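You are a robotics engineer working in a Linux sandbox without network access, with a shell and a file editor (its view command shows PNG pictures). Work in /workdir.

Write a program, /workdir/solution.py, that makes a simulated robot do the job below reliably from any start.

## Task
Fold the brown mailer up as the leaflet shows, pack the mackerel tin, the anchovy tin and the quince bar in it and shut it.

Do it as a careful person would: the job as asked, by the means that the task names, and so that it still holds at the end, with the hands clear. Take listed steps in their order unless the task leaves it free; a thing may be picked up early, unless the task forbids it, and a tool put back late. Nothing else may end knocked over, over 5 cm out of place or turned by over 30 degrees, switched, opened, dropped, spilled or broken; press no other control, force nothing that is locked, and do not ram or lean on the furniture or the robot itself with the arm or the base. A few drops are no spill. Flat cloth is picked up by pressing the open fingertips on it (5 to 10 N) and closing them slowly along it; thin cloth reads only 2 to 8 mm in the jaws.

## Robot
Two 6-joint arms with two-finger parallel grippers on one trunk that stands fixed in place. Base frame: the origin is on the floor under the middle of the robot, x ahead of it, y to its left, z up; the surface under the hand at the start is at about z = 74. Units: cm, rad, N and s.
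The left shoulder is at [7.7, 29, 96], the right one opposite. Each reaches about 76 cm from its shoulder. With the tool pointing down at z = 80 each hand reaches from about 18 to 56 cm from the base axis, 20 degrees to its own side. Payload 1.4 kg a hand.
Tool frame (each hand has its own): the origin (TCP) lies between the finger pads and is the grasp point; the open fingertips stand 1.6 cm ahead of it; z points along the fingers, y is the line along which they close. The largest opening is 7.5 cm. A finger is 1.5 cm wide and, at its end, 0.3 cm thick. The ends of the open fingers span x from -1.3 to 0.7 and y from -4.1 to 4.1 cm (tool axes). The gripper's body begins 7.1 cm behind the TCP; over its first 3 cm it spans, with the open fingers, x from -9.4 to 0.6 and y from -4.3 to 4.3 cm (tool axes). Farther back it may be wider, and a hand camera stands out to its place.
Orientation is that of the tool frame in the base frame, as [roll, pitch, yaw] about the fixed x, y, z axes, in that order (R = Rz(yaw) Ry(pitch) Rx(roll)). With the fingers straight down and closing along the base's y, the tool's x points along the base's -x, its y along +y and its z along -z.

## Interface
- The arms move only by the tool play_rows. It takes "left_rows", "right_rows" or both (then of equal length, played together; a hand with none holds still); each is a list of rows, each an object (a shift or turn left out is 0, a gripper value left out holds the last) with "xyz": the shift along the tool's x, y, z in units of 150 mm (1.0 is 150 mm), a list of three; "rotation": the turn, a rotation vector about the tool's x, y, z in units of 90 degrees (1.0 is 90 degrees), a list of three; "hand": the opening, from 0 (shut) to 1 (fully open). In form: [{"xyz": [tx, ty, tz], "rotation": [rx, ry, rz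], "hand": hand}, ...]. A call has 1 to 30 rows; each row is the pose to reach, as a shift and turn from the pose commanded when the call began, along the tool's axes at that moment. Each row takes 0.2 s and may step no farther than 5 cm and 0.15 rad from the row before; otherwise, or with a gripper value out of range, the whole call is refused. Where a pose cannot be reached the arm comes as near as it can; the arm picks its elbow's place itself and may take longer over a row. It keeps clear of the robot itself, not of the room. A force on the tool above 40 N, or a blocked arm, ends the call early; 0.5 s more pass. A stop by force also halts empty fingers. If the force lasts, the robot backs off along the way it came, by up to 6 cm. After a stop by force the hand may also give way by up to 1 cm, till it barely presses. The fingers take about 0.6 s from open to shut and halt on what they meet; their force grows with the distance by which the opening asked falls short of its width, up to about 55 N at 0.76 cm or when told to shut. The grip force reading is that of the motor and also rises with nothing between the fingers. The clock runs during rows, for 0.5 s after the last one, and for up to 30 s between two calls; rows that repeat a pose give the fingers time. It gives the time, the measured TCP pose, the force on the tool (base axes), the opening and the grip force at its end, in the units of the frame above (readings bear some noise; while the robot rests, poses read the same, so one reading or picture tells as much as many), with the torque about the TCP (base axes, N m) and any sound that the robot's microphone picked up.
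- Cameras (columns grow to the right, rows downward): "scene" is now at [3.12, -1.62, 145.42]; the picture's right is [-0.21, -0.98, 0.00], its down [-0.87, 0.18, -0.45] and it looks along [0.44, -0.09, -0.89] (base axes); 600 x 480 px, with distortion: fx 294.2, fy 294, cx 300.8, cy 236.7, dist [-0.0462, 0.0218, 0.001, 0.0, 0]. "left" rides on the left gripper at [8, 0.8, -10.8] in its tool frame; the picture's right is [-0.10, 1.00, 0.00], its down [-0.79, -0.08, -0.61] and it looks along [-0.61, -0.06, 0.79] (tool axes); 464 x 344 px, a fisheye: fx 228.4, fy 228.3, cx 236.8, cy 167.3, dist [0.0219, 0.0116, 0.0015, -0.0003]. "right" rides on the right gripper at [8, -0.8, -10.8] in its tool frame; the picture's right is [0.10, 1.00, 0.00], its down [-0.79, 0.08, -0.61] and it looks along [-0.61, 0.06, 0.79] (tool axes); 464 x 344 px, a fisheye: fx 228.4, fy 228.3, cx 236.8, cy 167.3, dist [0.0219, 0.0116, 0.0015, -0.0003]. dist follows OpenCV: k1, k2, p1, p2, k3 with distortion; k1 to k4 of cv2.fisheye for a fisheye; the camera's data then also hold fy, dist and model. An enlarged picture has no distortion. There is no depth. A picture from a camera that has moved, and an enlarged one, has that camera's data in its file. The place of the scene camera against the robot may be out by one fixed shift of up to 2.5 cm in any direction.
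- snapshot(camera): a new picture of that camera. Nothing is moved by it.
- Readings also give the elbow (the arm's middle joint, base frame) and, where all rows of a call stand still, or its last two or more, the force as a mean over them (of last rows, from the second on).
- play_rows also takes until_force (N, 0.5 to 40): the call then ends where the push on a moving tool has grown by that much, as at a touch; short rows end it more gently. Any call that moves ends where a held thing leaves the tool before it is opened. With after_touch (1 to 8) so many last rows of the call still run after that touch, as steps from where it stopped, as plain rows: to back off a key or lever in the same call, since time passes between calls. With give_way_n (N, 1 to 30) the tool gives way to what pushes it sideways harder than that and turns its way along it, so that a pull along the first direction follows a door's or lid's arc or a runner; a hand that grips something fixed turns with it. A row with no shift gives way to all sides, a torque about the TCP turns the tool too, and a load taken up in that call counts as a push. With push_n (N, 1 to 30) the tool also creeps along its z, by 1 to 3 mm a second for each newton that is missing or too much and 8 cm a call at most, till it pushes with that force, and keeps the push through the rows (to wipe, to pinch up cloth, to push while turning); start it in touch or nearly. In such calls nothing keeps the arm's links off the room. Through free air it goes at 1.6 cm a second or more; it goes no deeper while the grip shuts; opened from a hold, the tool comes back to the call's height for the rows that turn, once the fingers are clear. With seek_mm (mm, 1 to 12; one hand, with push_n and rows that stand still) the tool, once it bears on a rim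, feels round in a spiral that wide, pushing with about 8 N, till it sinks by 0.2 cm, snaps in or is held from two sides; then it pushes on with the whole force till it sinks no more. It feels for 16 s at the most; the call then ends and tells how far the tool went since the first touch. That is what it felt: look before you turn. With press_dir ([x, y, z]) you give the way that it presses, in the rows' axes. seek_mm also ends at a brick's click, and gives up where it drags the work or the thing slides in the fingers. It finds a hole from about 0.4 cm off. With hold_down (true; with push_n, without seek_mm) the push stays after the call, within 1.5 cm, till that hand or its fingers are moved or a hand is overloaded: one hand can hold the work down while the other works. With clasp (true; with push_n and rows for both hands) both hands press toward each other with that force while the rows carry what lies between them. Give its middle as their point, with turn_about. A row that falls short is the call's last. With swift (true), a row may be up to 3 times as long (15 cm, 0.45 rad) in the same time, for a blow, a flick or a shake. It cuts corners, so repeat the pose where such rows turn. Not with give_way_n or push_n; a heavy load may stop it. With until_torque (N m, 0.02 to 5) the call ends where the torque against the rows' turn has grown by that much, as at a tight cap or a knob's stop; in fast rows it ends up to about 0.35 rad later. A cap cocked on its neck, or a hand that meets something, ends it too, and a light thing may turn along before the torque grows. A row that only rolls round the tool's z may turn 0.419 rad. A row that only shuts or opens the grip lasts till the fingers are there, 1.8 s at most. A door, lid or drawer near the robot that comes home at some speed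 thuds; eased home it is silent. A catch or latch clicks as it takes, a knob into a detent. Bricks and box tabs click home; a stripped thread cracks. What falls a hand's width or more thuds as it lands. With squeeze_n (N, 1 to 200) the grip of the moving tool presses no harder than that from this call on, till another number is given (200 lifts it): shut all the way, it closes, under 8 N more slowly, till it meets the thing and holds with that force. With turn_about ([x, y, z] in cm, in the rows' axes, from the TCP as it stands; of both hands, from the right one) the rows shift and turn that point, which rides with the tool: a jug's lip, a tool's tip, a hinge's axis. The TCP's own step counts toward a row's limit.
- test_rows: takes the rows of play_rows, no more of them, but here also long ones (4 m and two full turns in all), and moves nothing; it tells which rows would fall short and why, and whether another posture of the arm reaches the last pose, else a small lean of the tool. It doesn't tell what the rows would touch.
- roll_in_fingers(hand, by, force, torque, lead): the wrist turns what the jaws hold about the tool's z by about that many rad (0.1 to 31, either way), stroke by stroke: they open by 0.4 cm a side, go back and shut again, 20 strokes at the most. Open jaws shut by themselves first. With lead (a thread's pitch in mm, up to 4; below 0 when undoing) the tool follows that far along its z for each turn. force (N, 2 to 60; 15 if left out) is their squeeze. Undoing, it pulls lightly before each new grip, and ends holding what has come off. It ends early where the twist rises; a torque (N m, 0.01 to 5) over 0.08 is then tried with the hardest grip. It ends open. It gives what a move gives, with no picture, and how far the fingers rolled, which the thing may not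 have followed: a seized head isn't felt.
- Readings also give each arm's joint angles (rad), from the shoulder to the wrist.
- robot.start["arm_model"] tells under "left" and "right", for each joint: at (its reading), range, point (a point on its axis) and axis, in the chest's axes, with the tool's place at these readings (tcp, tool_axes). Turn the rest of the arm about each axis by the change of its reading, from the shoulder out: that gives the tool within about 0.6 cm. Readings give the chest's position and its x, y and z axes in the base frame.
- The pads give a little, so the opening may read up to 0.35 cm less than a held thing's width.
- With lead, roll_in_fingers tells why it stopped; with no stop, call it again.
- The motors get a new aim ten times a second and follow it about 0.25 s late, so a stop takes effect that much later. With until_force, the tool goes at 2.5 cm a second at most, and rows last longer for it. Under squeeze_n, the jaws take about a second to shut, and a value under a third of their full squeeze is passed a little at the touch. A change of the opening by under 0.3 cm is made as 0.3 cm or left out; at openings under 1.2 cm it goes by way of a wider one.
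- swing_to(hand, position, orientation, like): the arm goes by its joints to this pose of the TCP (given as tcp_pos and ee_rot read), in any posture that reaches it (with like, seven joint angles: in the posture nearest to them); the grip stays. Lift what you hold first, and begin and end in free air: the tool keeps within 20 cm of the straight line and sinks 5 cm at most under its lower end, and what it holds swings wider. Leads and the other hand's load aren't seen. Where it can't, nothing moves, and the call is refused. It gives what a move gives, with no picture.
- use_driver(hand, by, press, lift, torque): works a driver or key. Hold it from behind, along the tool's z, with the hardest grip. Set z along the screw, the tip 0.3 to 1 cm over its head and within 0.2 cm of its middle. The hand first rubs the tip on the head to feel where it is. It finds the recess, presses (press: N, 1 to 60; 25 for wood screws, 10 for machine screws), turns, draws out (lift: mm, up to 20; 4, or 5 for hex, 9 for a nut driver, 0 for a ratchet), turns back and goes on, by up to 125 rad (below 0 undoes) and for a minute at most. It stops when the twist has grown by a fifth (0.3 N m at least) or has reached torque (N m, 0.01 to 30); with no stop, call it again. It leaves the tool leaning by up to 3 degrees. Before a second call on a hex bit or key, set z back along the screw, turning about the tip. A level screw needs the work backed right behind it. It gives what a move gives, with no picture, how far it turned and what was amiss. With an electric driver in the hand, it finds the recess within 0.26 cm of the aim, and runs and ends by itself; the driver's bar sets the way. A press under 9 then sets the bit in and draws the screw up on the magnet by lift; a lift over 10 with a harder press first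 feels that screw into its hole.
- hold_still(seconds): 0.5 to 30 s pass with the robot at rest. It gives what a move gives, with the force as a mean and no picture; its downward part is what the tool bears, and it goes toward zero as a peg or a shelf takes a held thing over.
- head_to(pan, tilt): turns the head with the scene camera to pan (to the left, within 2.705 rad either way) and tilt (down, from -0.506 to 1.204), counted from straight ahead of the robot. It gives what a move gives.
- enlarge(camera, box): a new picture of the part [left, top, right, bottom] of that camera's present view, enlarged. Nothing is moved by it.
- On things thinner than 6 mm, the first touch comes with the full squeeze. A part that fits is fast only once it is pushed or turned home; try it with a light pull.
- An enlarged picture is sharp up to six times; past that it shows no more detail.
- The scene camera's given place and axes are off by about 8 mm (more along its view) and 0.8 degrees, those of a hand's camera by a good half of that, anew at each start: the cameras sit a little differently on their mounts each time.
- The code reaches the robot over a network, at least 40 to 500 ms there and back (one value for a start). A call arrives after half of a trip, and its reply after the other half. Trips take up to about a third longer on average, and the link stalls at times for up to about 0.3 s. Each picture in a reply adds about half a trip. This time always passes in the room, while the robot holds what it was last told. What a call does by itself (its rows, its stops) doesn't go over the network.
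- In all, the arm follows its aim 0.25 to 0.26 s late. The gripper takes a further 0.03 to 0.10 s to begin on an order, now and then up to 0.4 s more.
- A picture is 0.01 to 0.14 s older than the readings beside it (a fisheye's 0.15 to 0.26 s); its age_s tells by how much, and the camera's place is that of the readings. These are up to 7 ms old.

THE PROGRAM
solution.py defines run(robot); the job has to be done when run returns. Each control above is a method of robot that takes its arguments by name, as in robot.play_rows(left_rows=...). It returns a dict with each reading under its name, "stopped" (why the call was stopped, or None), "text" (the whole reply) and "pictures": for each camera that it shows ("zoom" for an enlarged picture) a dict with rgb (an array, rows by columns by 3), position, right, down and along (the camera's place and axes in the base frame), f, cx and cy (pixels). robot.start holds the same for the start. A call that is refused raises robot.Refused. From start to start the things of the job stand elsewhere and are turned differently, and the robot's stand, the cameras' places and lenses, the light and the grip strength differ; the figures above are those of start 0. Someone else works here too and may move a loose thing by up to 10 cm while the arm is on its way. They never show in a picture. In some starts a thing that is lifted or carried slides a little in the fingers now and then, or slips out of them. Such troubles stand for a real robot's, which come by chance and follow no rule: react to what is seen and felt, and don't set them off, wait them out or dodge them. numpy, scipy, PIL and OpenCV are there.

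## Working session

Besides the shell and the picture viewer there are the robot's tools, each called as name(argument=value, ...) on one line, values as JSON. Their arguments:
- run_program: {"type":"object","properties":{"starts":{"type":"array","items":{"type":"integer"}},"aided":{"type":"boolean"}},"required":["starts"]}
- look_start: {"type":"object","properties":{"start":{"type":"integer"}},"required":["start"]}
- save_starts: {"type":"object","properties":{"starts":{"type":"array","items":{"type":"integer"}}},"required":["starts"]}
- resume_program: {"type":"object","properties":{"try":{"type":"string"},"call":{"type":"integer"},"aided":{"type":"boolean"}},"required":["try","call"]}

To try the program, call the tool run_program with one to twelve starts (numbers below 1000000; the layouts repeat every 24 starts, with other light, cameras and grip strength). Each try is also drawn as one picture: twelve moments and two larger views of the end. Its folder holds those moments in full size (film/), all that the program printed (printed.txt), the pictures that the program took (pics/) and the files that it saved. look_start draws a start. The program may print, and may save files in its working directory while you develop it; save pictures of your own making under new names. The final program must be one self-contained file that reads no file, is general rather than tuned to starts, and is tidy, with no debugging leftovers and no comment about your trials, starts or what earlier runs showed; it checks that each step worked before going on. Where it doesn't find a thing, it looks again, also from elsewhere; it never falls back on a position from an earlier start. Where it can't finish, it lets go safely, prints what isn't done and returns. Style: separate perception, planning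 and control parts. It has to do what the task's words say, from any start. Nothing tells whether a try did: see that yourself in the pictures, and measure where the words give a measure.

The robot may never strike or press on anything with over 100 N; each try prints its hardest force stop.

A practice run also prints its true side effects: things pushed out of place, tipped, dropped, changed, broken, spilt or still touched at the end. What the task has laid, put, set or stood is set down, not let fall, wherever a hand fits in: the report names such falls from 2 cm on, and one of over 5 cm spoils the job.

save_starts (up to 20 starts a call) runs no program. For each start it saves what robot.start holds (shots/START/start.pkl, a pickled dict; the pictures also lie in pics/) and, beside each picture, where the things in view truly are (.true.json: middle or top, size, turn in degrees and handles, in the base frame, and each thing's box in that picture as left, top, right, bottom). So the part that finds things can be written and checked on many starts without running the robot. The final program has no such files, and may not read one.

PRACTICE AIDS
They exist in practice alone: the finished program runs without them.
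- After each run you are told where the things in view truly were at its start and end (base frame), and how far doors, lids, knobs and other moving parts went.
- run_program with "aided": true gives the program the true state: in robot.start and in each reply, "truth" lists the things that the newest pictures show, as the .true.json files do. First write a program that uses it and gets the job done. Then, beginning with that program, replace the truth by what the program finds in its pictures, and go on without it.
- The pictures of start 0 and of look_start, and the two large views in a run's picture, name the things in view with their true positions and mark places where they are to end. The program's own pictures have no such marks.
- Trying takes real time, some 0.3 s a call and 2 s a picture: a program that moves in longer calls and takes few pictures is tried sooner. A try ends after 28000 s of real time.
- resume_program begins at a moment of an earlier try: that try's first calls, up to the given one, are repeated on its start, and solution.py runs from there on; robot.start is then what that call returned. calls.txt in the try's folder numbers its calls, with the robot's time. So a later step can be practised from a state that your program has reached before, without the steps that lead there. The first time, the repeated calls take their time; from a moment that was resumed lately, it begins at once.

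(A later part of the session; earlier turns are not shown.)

```bash
cd /workdir; ls; wc -l src/*
```

```text
__pycache__
dev
pics
runs
shots
solution.py
src
start0
tmp
  260 src/0_base.py
  293 src/1_percep.py
  602 src/3_plan.py
  141 src/4_arms.py
    2 src/b.sh
 1298 total
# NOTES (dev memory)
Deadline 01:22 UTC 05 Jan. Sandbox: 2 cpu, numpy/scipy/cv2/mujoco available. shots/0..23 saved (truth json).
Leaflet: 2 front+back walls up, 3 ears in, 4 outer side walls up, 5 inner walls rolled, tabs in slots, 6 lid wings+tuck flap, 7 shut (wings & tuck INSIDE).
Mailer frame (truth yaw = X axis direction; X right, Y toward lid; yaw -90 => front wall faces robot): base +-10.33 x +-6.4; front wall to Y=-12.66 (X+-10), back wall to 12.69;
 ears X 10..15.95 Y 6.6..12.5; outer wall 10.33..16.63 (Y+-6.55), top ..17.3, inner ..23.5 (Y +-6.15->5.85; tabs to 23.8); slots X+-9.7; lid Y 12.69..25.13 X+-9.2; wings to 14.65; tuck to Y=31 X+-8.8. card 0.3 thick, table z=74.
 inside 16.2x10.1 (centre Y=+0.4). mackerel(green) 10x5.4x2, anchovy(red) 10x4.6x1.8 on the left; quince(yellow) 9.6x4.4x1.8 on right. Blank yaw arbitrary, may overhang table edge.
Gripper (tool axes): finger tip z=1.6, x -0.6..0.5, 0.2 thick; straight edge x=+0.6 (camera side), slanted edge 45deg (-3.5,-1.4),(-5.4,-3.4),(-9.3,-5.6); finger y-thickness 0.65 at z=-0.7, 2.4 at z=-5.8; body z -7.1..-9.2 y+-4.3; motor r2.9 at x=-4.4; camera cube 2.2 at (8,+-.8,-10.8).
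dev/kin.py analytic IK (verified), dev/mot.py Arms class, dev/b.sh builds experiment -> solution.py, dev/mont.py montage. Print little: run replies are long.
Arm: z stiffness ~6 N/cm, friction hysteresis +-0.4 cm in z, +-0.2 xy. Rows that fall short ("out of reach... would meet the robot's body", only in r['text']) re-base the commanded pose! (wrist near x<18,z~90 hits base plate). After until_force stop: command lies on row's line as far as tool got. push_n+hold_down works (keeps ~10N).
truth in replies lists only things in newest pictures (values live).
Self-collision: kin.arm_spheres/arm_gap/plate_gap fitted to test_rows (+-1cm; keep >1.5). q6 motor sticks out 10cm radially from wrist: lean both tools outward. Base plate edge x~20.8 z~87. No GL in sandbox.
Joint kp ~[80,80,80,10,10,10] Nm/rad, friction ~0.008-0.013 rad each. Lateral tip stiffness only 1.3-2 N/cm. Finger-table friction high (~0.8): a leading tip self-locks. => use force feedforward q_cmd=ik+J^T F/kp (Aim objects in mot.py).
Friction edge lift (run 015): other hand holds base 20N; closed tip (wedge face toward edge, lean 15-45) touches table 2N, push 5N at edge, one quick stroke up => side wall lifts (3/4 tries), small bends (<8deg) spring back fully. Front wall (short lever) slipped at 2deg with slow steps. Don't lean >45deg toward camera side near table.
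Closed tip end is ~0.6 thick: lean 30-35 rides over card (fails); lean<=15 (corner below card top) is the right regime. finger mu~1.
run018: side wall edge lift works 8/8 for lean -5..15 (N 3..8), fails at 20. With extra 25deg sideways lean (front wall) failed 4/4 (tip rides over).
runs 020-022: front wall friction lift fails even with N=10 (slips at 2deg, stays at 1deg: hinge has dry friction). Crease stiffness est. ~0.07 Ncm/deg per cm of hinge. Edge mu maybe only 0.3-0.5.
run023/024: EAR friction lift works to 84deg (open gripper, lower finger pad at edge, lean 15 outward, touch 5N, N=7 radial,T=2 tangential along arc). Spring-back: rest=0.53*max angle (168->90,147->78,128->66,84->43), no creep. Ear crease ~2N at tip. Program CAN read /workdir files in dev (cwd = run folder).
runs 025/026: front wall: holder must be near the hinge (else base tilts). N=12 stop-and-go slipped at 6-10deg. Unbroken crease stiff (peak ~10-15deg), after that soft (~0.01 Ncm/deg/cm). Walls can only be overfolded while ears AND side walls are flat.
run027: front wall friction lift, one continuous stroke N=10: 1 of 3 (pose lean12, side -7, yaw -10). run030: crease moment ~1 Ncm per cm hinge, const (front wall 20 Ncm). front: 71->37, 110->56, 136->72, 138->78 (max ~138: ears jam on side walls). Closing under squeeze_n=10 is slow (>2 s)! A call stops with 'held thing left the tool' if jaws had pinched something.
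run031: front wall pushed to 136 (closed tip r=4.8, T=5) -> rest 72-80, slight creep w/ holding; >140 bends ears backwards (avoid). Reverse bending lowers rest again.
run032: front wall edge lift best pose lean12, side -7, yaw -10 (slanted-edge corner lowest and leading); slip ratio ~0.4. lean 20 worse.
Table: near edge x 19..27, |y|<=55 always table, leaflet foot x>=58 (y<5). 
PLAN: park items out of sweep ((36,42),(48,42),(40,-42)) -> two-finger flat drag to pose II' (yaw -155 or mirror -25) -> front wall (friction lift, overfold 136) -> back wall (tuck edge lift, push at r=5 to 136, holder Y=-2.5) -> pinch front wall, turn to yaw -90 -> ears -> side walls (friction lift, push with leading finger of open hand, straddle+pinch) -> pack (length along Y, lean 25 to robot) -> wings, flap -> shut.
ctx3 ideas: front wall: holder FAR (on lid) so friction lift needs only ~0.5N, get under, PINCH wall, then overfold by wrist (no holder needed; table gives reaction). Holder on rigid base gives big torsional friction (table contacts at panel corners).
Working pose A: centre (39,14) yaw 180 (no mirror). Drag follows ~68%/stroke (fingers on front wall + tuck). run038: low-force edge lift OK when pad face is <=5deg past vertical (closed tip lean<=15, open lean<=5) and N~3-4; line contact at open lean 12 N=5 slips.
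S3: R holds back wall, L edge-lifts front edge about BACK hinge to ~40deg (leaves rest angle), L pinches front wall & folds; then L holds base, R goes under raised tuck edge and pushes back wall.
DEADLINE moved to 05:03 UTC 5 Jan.
run040 edge-lift battery: OPEN gripper lower pad, lean 8..14 with skew (side 7, yaw 10, either sign) 16/16; closed tip unreliable.
run043: WORKS: edge_lift (open, N=8, tool barely rotating) to 54deg -> B rest 9; pinch front wall at lean 45 (grip reads 0.26 vs 0 empty), wrist-fold to 133 -> rest 67. Blank then tips onto lid side (base tilted 14). dev/s1.py has the steps; ck()/load() checkpoints in util.py; dev/mock.py x y yaw = offline reach check.
```

```bash
cd /workdir; cat src/0_base.py
```

```text
"""Folds the brown mailer as its leaflet shows, packs two tins and a quince bar in it and shuts it.

The parts are: models (mailer, goods, arms), perception (pictures to poses), planning (poses to
moves) and control (playing the moves, checking each step, trying again).
Lengths are in cm, forces in N, angles in degrees and joint angles in rad.
"""
import itertools
import math
from dataclasses import dataclass, field, replace

import cv2
import numpy as np
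from scipy.ndimage import gaussian_filter1d
from scipy.optimize import least_squares
from scipy.spatial.transform import Rotation


class Mishap(Exception):
    """Something did not go as planned."""


# ======================================================================================
# Models
# ======================================================================================

UP = np.array([0.0, 0.0, 1.0])
TABLE = 74.0
CARD = 0.3
SIDE = {'left': 1, 'right': -1}
OTHER = {'left': 'right', 'right': 'left'}


def unit(vector):
    return np.asarray(vector, float) / np.linalg.norm(vector)


def wrap(angle):
    return (angle + 180) % 360 - 180


def cos_sin(angle):
    return math.cos(math.radians(angle)), math.sin(math.radians(angle))


def level(heading):
    return np.array([*cos_sin(heading), 0.0])


def heading_of(vector):
    return math.degrees(math.atan2(vector[1], vector[0]))


def turned(x=0.0, y=0.0, z=0.0):
    """The rotation that a rotation vector stands for."""
    return cv2.Rodrigues(np.radians([float(x), float(y), float(z)]))[0]


def turn_vector(rotation):
    return np.degrees(Rotation.from_matrix(rotation).as_rotvec())


def ramp(value, low, high):
    return np.clip((value - low) / (high - low), 0, 1)


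# ---- The goods

@dataclass(frozen=True)
class Good:
    name: str
    colour: str
    length: float
    width: float
    height: float
    squeeze: float


MACKEREL = Good('mackerel tin', 'green', 10.0, 5.4, 2.0, 18)
ANCHOVY = Good('anchovy tin', 'red', 10.0, 4.6, 1.8, 18)
QUINCE = Good('quince bar', 'yellow', 9.6, 4.4, 1.8, 4.5)
GOODS = (MACKEREL, ANCHOVY, QUINCE)


# ---- The mailer. Its own frame lies in the middle of its base, x to the right, y toward the lid.

@dataclass(frozen=True)
class Panel:
    parent: str
    hinge: tuple
    axis: tuple
    outline: list


def cut_pattern():
    """The panels as they lie on the flat blank, parents first, outlines anticlockwise."""
    def mirrored(half):
        return half + [(-x, y) for x, y in half[::-1]]

    panels = {
        'base': Panel('', (0, 0, 0), (1, 0, 0), mirrored([(10.33, -6.4), (10.33, 6.4)])),
        'front': Panel('base', (0, -6.4, 0), (-1, 0, 0), mirrored([(10, -12.66), (10, -6.4)])),
        'back': Panel('base', (0, 6.4, 0), (1, 0, 0), mirrored([(10, 6.4), (10, 12.69)])),
        'lid': Panel('back', (0, 12.69, 0), (1, 0, 0), mirrored([(9.2, 12.69), (9.2, 25.13)])),
        'flap': Panel('lid', (0, 25.13, 0), (1, 0, 0), mirrored([(8.8, 25.13), (8.8, 29.2), (8.3, 30.5), (7, 31)])),
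    }
    ear = [(10, 6.75), (15.95, 6.75), (15.95, 11), (13.4, 12.3), (10, 12.5)]
    wing = [(9.2, 13), (11.2, 13.55), (12.75, 15), (14, 16.7), (14.65, 18.6), (14.65, 22.8), (9.2, 24.7)]
    for side, m in (('right', 1), ('left', -1)):
        for name, parent, outline in (
                ('front ear', 'front', [(x, -y) for x, y in ear[::-1]]),
                ('back ear', 'back', ear),
                ('wing', 'lid', wing),
                ('outer', 'base', [(10.33, -6.55), (16.63, -6.55), (16.63, 6.55), (10.33, 6.55)]),
                ('top', f'{side} outer', [(16.63, -6.15), (17.3, -6.15), (17.3, 6.15), (16.63, 6.15)]),
                ('inner', f'{side} top', [(17.3, -6.15), (23.5, -5.85), (23.5, 5.85), (17.3, 6.15)])):
            panels[f'{side} {name}'] = Panel(parent, (m * outline[0][0], 0, 0), (0, -m, 0),
                                             [(m * x, y) for x, y in outline[::m]])
    return panels


PANELS = cut_pattern()
CREASES = list(PANELS)[1:]
PIVOT = np.array([0.0, 5.3, 0.0])  # the middle of the smallest circle round the blank
BLANK_RADIUS = 26.5


class Mailer(dict):
    """The mailer's place (x, y, z, yaw, tilt about its x) and the angle of each crease."""

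    def __missing__(self, key):
        return 0.0

    def but(self, changes):
        return Mailer({**self, **changes})

    @property
    def pose(self):
        return np.array([self['x'], self['y'], self['yaw']])

    def placements(self):
        """For each panel, the rotation and shift that take it from the flat blank into the room."""
        placed = {'base': (turned(z=self['yaw']) @ turned(x=self['tilt']),
                           np.array([self['x'], self['y'], TABLE + CARD / 2 + self['z']]))}
        for name in CREASES:
            panel = PANELS[name]
            rotation, shift = placed[panel.parent]
            bent = rotation @ turned(*np.multiply(panel.axis, self[name])) if self[name] else rotation
            placed[name] = bent, shift + (rotation - bent) @ panel.hinge
        return tuple(np.array(part) for part in zip(*placed.values()))


def distance_to_blank(point):
    """How far a point of the mailer's frame lies outside the flat blank."""
    spot = float(point[0]), float(point[1])
    return -max(cv2.pointPolygonTest(np.float32(panel.outline), spot, True) for panel in PANELS.values())


# ---- The arms

JOINT_LOW = np.array([-2.583, -1.535, 0.34, -1.535, 0.035, -2.059])
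JOINT_HIGH = np.array([3.019, 2.059, 3.054, 1.535, 3.106, 2.059])
JOINT_STIFFNESS = np.array([8000.0, 8000, 8000, 1000, 1000, 1000])  # N cm per rad
UPPER_ARM, FOREARM, FOREARM_BEND, WRIST, HAND, CRANK = 26.4, 25.22, 0.24, 7.39, 16.63, 4.42
FINGERTIP = np.array([0.0, 0.0, 1.6])
FULL_OPENING = 7.5
BODY_EDGE = (20.8, 87.0)  # x and z of the front edge of the plate that carries the arms


def shoulder(hand):
    return np.array([6.0, 30.0 * SIDE[hand], 96.0])


def leaning(tilt, toward, camera):
    """Fingers down, camera on the side `camera`, and then the hand tilted toward the heading `toward`."""
    upright = np.column_stack([level(camera), level(camera - 90), -UP])
    return turned(*tilt * level(toward + 90)) @ upright


def inverse_kinematics(hand, position, rotation):
    """Joint angles with the elbow up, or None where the arm is too short."""
    side, along = SIDE[hand], rotation[:, 2]
    wrist = position - HAND * along - CRANK * rotation[:, 0] - shoulder(hand)
    swing = heading_of(wrist)
    radial, across = level(swing), level(swing + 90)
    pitch = math.atan2(along @ radial, along[2]) % (2 * math.pi)
    out = wrist @ radial - 2.0 - WRIST * math.sin(pitch)
    height = wrist[2] - WRIST * math.cos(pitch)
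    cosine = (out ** 2 + height ** 2 - UPPER_ARM ** 2 - FOREARM ** 2) / (2 * UPPER_ARM * FOREARM)
    if abs(cosine) > 1:
        return None
    bend = math.acos(cosine)
    lift = math.atan2(out, height) - math.atan2(FOREARM * math.sin(bend), UPPER_ARM + FOREARM * cosine)
    unrolled = np.cross(across, radial * math.sin(pitch) + UP * math.cos(pitch))
    roll = math.atan2(rotation[:, 0] @ np.cross(along, unrolled), rotation[:, 0] @ unrolled)
    return np.array([-side * math.radians(swing), lift, bend + FOREARM_BEND, pitch - lift - bend - FOREARM_BEND,
                     math.pi / 2 + side * math.asin(np.clip(along @ across, -1, 1)), -side * roll])


def joint_chain(hand, joints):
    """The six joint axes, a point on each, and the tool's position and rotation."""
    side = SIDE[hand]
    swing = -side * math.degrees(joints[0])
    radial, across = level(swing), level(swing + 90)
    upper, fore, link = (radial * math.sin(pitch) + UP * math.cos(pitch)
                         for pitch in np.cumsum(joints[1:4]) - (0, FOREARM_BEND, 0))
    points = shoulder(hand) + np.cumsum([0 * UP, 2 * radial, UPPER_ARM * upper, FOREARM * fore, WRIST * link, 0 * UP], 0)
    along = link * math.sin(joints[4]) - side * across * math.cos(joints[4])
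    unrolled = np.cross(across, link)
    camera = unrolled * math.cos(joints[5]) - side * np.cross(along, unrolled) * math.sin(joints[5])
    axes = np.array([-side * UP, across, across, across, -side * unrolled, -side * along])
    return axes, points, points[-1] + HAND * along + CRANK * camera, np.column_stack([camera, np.cross(along, camera), along])


def forward_kinematics(hand, joints):
    return joint_chain(hand, joints)[2:]


def joint_margin(joints):
    return -1.0 if joints is None else min((joints - JOINT_LOW).min(), (JOINT_HIGH - joints).min())


def arm_spheres(hand, joints, opening=FULL_OPENING):
    """Centres and radii of spheres that cover a whole arm."""
    axes, (_, top, elbow, wrist, knuckle, _), position, rotation = joint_chain(hand, joints)
    link = unit(knuckle - wrist)
    out = np.cross(link, axes[1])
    rods = [((x, -3.2, -8.1), (x, 3.2, -8.1), 0.9) for x in (-0.6, -4.4, -8.2)]
    rods += [((-4.4, 0, -10), (-4.4, 0, -18), 2.5), ((8, 0, -10.8), (0, 0, -11.3), 1.2)]
    for sign in (1, -1):
        tip, root = (0, sign * (opening / 2 + 0.1), 1.3), sign * (opening / 2 + 1)
        rods += [(tip, (x, root, -5), 0.4) for x in (0, -3, -6)] + [((-0.5, root, -6), (-8.3, root, -6), 0.8)]
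    rods = [(position + rotation @ start, position + rotation @ end, radius) for start, end, radius in rods]
    rods += [(knuckle + 0.9 * out + 1.3 * link, knuckle + 6.9 * out + 1.3 * link, 3.3), (wrist, wrist, 4.9),
             (wrist + 2.9 * out, knuckle + 4.1 * out, 3.0), (top, elbow, 4.0),
             (wrist, elbow + 6 * np.cross(unit(wrist - elbow), axes[1]), 4.0)]
    return np.vstack([np.linspace(start, end, 8) for start, end, _ in rods]), np.repeat([rod[2] for rod in rods], 8)


def body_gap(centres, radii):
    """The least distance of a hand's spheres from the robot's plate."""
    return (np.hypot(np.maximum(centres[:, 0] - BODY_EDGE[0], 0), centres[:, 2] - BODY_EDGE[1]) - radii).min()


@dataclass
class ArmErrors:
    """How an arm truly differs from its readings."""
    hand: str
    offsets: np.ndarray = field(default_factory=lambda: np.zeros(6))
    shift: np.ndarray = field(default_factory=lambda: np.zeros(3))
    camera: np.ndarray = field(default_factory=lambda: np.zeros(6))

    def true_pose(self, joints):
        position, rotation = forward_kinematics(self.hand, joints + self.offsets)
        return position + self.shift, rotation

    def joints_for(self, position, rotation):
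        joints = inverse_kinematics(self.hand, position - self.shift, rotation)
        return None if joints is None else joints - self.offsets
```

```bash
cd /workdir; cat src/1_percep.py
```

```text
# ======================================================================================
# Perception
# ======================================================================================

def nudged(place, change):
    """A camera's place (position, axes as rows), shifted and turned along its own axes."""
    position, axes = place
    return position + change[:3] @ axes, turned(*change[3:]).T @ axes


class View:
    """A picture and the camera that took it. Its tones are brightness, warmth and greenness."""

    def __init__(self, picture):
        self.place = (np.array(picture['position'], float),
                      np.array([picture['right'], picture['down'], picture['along']], float))
        self.focal = np.array([picture['f'], picture.get('fy', picture['f'])], float)
        self.centre = np.array([picture['cx'], picture['cy']], float)
        self.fisheye = picture.get('model') == 'fisheye'
        self.distortion = np.array(picture.get('dist', np.zeros(5)), float)
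        smooth = cv2.GaussianBlur(np.asarray(picture['rgb'], np.float32), (0, 0), 0.7)
        red, green, blue = np.log(smooth + 8).transpose(2, 0, 1)
        self.tones = np.dstack([(red + green + blue) / 3, red - blue, green - (red + blue) / 2])
        self.size = np.array(red.shape[::-1])
        self.open = np.zeros(red.shape, np.uint8)
        self.open[4:-4, 4:-4] = 1
        if self.fisheye:
            rows, columns = np.indices(red.shape)
            self.open[np.hypot(columns - self.size[0] / 2, rows - self.size[1] / 2) > 0.51 * self.size[0]] = 0

    def pixels(self, points, place=None):
        position, axes = place or self.place
        seen, k = (np.asarray(points, float) - position) @ axes.T, self.distortion
        if self.fisheye:
            radius = np.hypot(seen[..., :1], seen[..., 1:2]) + 1e-9
            angle = np.arctan2(radius, seen[..., 2:])
            flat = seen[..., :2] / radius * angle * np.polyval([*k[3::-1], 1], angle ** 2)
        else:
            flat = seen[..., :2] / np.maximum(seen[..., 2:], 1.0)
            flat = flat * np.polyval([k[1], k[0], 1], (flat ** 2).sum(-1, keepdims=True))
        return np.clip(flat * self.focal + self.centre, -9999, 9999)

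    def sample(self, image, pixels):
        grid = pixels.reshape(len(pixels), -1, 2).astype(np.float32)
        return cv2.remap(image, grid, None, cv2.INTER_LINEAR).reshape(pixels.shape[:-1] + image.shape[2:])

    def shows(self, pixels):
        return self.sample(self.open, pixels) > 0

    def cover(self, centres, radii):
        """Leave out the parts of the picture that these spheres hide."""
        depths = np.maximum((centres - self.place[0]) @ self.place[1][2], 1.0)
        for pixel, radius in zip(self.pixels(centres), (1.15 * radii + 0.8) * self.focal[0] / depths):
            cv2.circle(self.open, (int(pixel[0]), int(pixel[1])), int(radius), 0, -1)

    def from_above(self, xs, ys, z):
        """The tones on a level grid (rows follow y), and where the picture shows it."""
        pixels = self.pixels(np.dstack([*np.meshgrid(xs, ys), np.full((len(ys), len(xs)), z)]))
        return self.sample(self.tones, pixels), self.shows(pixels)

    def table_tone(self):
        """The tones of the bare table, which is the coolest large surface ahead of the robot."""
        tones, shown = self.from_above(np.arange(29, 66, 0.5), np.arange(-55, 55, 0.5), TABLE)
        tones = tones[shown]
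        if len(tones) < 50:
            raise Mishap('the camera does not show the table')
        tones = tones[tones[:, 0] > np.percentile(tones[:, 0], 70) - 0.5]
        return np.median(tones[tones[:, 1] <= np.percentile(tones[:, 1], 50)], axis=0)


def best_placement(evidence, xs, ys, outlines, band, yaws):
    """Where outlines best enclose the evidence: (contrast to a band round them, x, y, yaw)."""
    cell = xs[1] - xs[0]
    half = int((np.linalg.norm(np.vstack(outlines), axis=1).max() + band) / cell) + 2
    best = (-np.inf, 0, 0, 0)
    for yaw in yaws:
        shape = np.zeros((2 * half + 1, 2 * half + 1), np.uint8)
        for outline in outlines:
            corners = np.asarray(outline) @ turned(z=yaw)[:2, :2].T / cell + half
            cv2.fillConvexPoly(shape, np.int32(np.round(16 * corners)), 1, shift=4)
        inside = (shape > 0) & (cv2.distanceTransform(shape, cv2.DIST_L2, 5) <= 2 * band / cell)
        around = (shape == 0) & (cv2.distanceTransform(1 - shape, cv2.DIST_L2, 5) <= band / cell)
        scores = cv2.filter2D(np.float32(evidence), -1, inside / inside.sum() - around / around.sum(),
                              borderType=cv2.BORDER_CONSTANT)
        row, column = np.unravel_index(scores.argmax(), scores.shape)
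        best = max(best, (float(scores[row, column]), xs[column], ys[row], yaw))
    return best


# ---- The goods

def colour_evidence(tones, colour):
    """From 0 to 1: how clearly tones, taken against the table's, are of a colour."""
    warm, green = tones[..., 1], tones[..., 2]
    if colour == 'green':
        return ramp(green - 0.35 * warm, 0.04, 0.12) * ramp(green, 0.04, 0.1)
    if colour == 'red':
        return ramp(0.05 * warm - green, 0.03, 0.12) * ramp(warm, 0.2, 0.45)
    return ramp(green - 0.12 * warm, 0.04, 0.1) * ramp(warm, 0.3, 0.6)


def locate_good(view, good, near=None, floor=0.0):
    """A good's x, y and yaw, on the whole table or near a point; None if the view does not show it."""
    if near is None:
        xs, ys, yaws = np.arange(18, 92, 0.5), np.arange(-80, 80, 0.5), range(0, 180, 10)
    else:
        xs, ys, yaws = near[0] + np.arange(-17, 17, 0.15), near[1] + np.arange(-17, 17, 0.15), range(0, 180, 2)
    tones, shown = view.from_above(xs, ys, TABLE + floor + good.height / 2)
    evidence = colour_evidence(tones - view.table_tone(), good.colour) * shown
    outline = np.array([(1, 1), (-1, 1), (-1, -1), (1, -1)]) * (good.length / 2 + 0.2, good.width / 2 + 0.2)
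    contrast, *pose = best_placement(evidence, xs, ys, [outline], 1.5, yaws)
    return np.array(pose, float) if contrast > 0.4 else None


# ---- The flat blank

def edge_samples(spacing=0.7):
    """Along the cut edges: points, directions, their panels, and whether they lie on the blank's rim."""
    samples = []
    for index, panel in enumerate(PANELS.values()):
        corners = np.column_stack([panel.outline, np.zeros(len(panel.outline))])
        for start, end in zip(corners, np.roll(corners, -1, axis=0)):
            count, along = max(1, round(np.linalg.norm(end - start) / spacing)), unit(end - start)
            outward = np.cross(along, UP)
            for point in start + np.outer((np.arange(count) + 0.5) / count, end - start):
                if distance_to_blank(point + 0.1 * outward) > 0.02:
                    samples.append((point, along, index, distance_to_blank(point + 0.8 * outward) > 0.25))
    return tuple(np.array(part) for part in zip(*samples))


EDGE_POINTS, EDGE_DIRECTIONS, EDGE_PANELS, ON_RIM = edge_samples()


def cut_edges(mailer):
    """The sampled cut edges in the room: points, directions along them and outward."""
    rotations, shifts = (part[EDGE_PANELS] for part in mailer.placements())
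    points, along, outward = (np.einsum('nij,nj->ni', rotations, vectors)
                              for vectors in (EDGE_POINTS, EDGE_DIRECTIONS, np.cross(EDGE_DIRECTIONS, UP)))
    return points + shifts, along, outward


def rim_of(mailer):
    return tuple(part[ON_RIM] for part in cut_edges(mailer))


def edge_normals(view, edges, place=None):
    """Where edges lie in a picture, their outward normals there and their pixels per cm."""
    points, along, outward = edges
    pixels = view.pixels(points, place)
    tangents = (view.pixels(points + 0.05 * along, place) - pixels) / 0.05
    scale = np.linalg.norm(tangents, axis=1) + 1e-6
    normals = tangents[:, ::-1] * (1, -1) / scale[:, None]
    away = ((view.pixels(points + 0.05 * outward, place) - pixels) * normals).sum(1)
    return pixels, normals * np.where(away < 0, -1, 1)[:, None], scale


def strongest_step(strength, steps, reach):
    """For each profile across an edge: the offset and the height of its peak, near ones preferred."""
    peak = (strength * np.exp(-0.5 * (steps / reach) ** 2) * (abs(steps) <= reach))[:, 1:-1].argmax(1) + 1
    before, top, after = (strength[np.arange(len(peak)), peak + k] for k in (-1, 0, 1))
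    fraction = np.clip(0.5 * (before - after) / np.minimum(before - 2 * top + after, -1e-6), -1, 1)
    return steps[peak] + fraction * (steps[1] - steps[0]), top


def match_rim(view, rim, place, reach):
    """Finds the step from warm card to cool table within `reach` pixels of each point of the rim."""
    pixels, normals, _ = edge_normals(view, rim, place)
    steps = np.arange(-reach - 4, reach + 4.1, 0.5)
    across = pixels[:, None] + steps[:, None] * normals[:, None]
    sideways = (normals[:, ::-1] * (1, -1))[:, None]
    tones = np.mean([view.sample(view.tones, across + k * sideways) for k in (-1.5, 0, 1.5)], axis=0)
    shown = view.shows(across).all(1)
    brightness = np.percentile(tones[shown, :, 0], 65) if shown.any() else 0
    lit = gaussian_filter1d(np.float32(tones[..., 0] < brightness - 0.65), 3, axis=1) < 0.1
    offsets, heights = strongest_step(-5 * gaussian_filter1d(tones[..., 1], 2, axis=1, order=1) * lit, steps, reach)
    return shown & (heights > 0.07), pixels + offsets[:, None] * normals, normals


def camera_over_blank(view, mailer, place):
    """The camera's true place, if the flat blank lies as given, and the share of its rim that fits."""
    rim = rim_of(mailer)
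    for reach in (16, 10, 6, 4, 3):
        found, targets, normals = match_rim(view, rim, place, reach)

        def misses(change):
            off = view.pixels(rim[0][found], nudged(place, change)) - targets[found]
            return np.concatenate([(off * normals[found]).sum(1), change / (2, 2, 2, 5, 5, 5) * reach / 5])

        fit = least_squares(misses, np.zeros(6), loss='cauchy', f_scale=reach / 5)
        place = nudged(place, fit.x)
    return place, (abs(fit.fun[:-6]) < 1.2).sum() / len(found)


def swivel_onto_blank(view, mailer):
    """The camera's place, turned so that the blank's outline lies roughly on the card in its picture."""
    points, _, outward = rim_of(mailer)
    pairs = np.array([points - 1.2 * outward, points + 1.2 * outward])

    def contrast(place):
        pixels = view.pixels(pairs, place)
        inner, outer = view.sample(view.tones, pixels)
        alike = abs(inner[:, 0] - outer[:, 0]) < 0.6
        return (np.clip(inner[:, 1] - outer[:, 1], -0.3, 0.3) * alike * view.shows(pixels).all(0)).sum()

    swivels = itertools.product(range(-14, 15, 2), range(-14, 15, 2), range(-8, 9, 4))
    return max((nudged(view.place, np.array([0, 0, 0, *swivel])) for swivel in swivels), key=contrast)


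def locate_blank(view):
    """The flat blank, searched for on the whole table; None if the view does not show it."""
    xs, ys = np.arange(10, 95, 0.5), np.arange(-65, 65, 0.5)
    tones, shown = view.from_above(xs, ys, TABLE + CARD)
    evidence = np.where(shown, ramp((tones - view.table_tone())[..., 1], 0.08, 0.28), 0.3)
    contrast, x, y, yaw = best_placement(evidence, xs, ys, [p.outline for p in PANELS.values()], 2.0, range(-180, 180, 3))
    return Mailer(x=x, y=y, yaw=yaw) if contrast > 0.5 else None


# ---- Calibration: the flat blank serves as the target for all three cameras

@dataclass
class Sighting:
    """A hand camera's place as read (in the tool's frame) and as the blank showed it."""
    view: View
    joints: np.ndarray
    mount: tuple
    seen: tuple


def mount_of(view, position, rotation):
    return rotation.T @ (view.place[0] - position), view.place[1] @ rotation


def hand_camera_place(errors, joints, mount):
    position, rotation = errors.true_pose(joints)
    return nudged((position + rotation @ mount[0], mount[1] @ rotation.T), errors.camera)


FINGER_CORNERS = np.array([(0.55, -3.74, 1.6), (0.55, 3.74, 1.6)])


def fingertip_pixels(views, mount):
    """Where a hand's camera shows its open fingertips: the tops of what is dark in all its pictures."""
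    brightness = np.percentile([view.tones[..., 0] for view in views], 75, axis=0)
    tips = []
    for column, row in views[0].pixels(FINGER_CORNERS, mount).astype(int) - 25:
        patch = np.exp(brightness[row:row + 60, column:column + 50])
        dark = patch < (np.median(patch[:15]) + patch.min()) / 2
        labels = cv2.connectedComponents(np.uint8(dark))[1]
        rows, columns = np.nonzero(labels == labels.flat[patch.argmin()])
        tips.append((column + columns[rows <= rows.min() + 1].mean(), row + rows.min() - 0.5))
    return np.array(tips)


def carried_along(place, old, new):
    """A camera's place when it is moved with the mailer from one pose to another."""
    rotation = turned(z=new[2] - old[2])
    return rotation @ (place[0] - (*old[:2], 0)) + (*new[:2], 0), place[1] @ rotation.T


def place_change(place, wanted):
    """The change with which `nudged` takes one place to another."""
    return np.concatenate([place[1] @ (wanted[0] - place[0]), turn_vector(place[1] @ wanted[1].T)])


def fit_arm_errors(sightings, assumed):
    """Each arm's errors, and the blank's true pose, from sightings made with an assumed pose."""
    arm_spread = [0.7, 0.7, 0.7, 3.5, 2, 2] + [0.4] * 3 + [0.3, 0.3, 1.0, 0.4, 0.4, 0.4]
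    spread = np.array([5, 5, 5] + 2 * arm_spread)
    tips = {hand: fingertip_pixels([one.view for one in seen], seen[0].mount) for hand, seen in sightings.items()}

    def unpack(values):
        errors = {}
        for hand, part in zip(SIDE, values[3:].reshape(2, -1)):
            # The readings are about right where the hand works, however far the joints are off.
            usual = inverse_kinematics(hand, np.array([36, 15 * SIDE[hand], 88]), leaning(0, 0, 180))
            offsets = np.radians(part[:6])
            drift = forward_kinematics(hand, usual + offsets)[0] - forward_kinematics(hand, usual)[0]
            errors[hand] = ArmErrors(hand, offsets, part[6:9] - drift, part[9:])
        return errors, assumed + values[:3]

    def misses(scaled):
        errors, pose = unpack(scaled * spread)
        changes = np.array([place_change(hand_camera_place(errors[hand], one.joints, one.mount),
                                         carried_along(one.seen, assumed, pose))
                            for hand in SIDE for one in sightings[hand]]) / (0.15, 0.15, 0.15, 0.3, 0.3, 0.3)
        damping = (1 + (changes ** 2).mean(1, keepdims=True) / 6) ** 0.4
        tips_off = np.ravel([first.view.pixels(FINGER_CORNERS, nudged(first.mount, errors[hand].camera)) - tips[hand]
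                             for hand, (first, *_) in sightings.items()])
        return np.concatenate([(changes / damping).ravel(), 3 * np.arcsinh(tips_off / 3), scaled])

    return unpack(least_squares(misses, np.zeros(len(spread)), max_nfev=20).x * spread)
```

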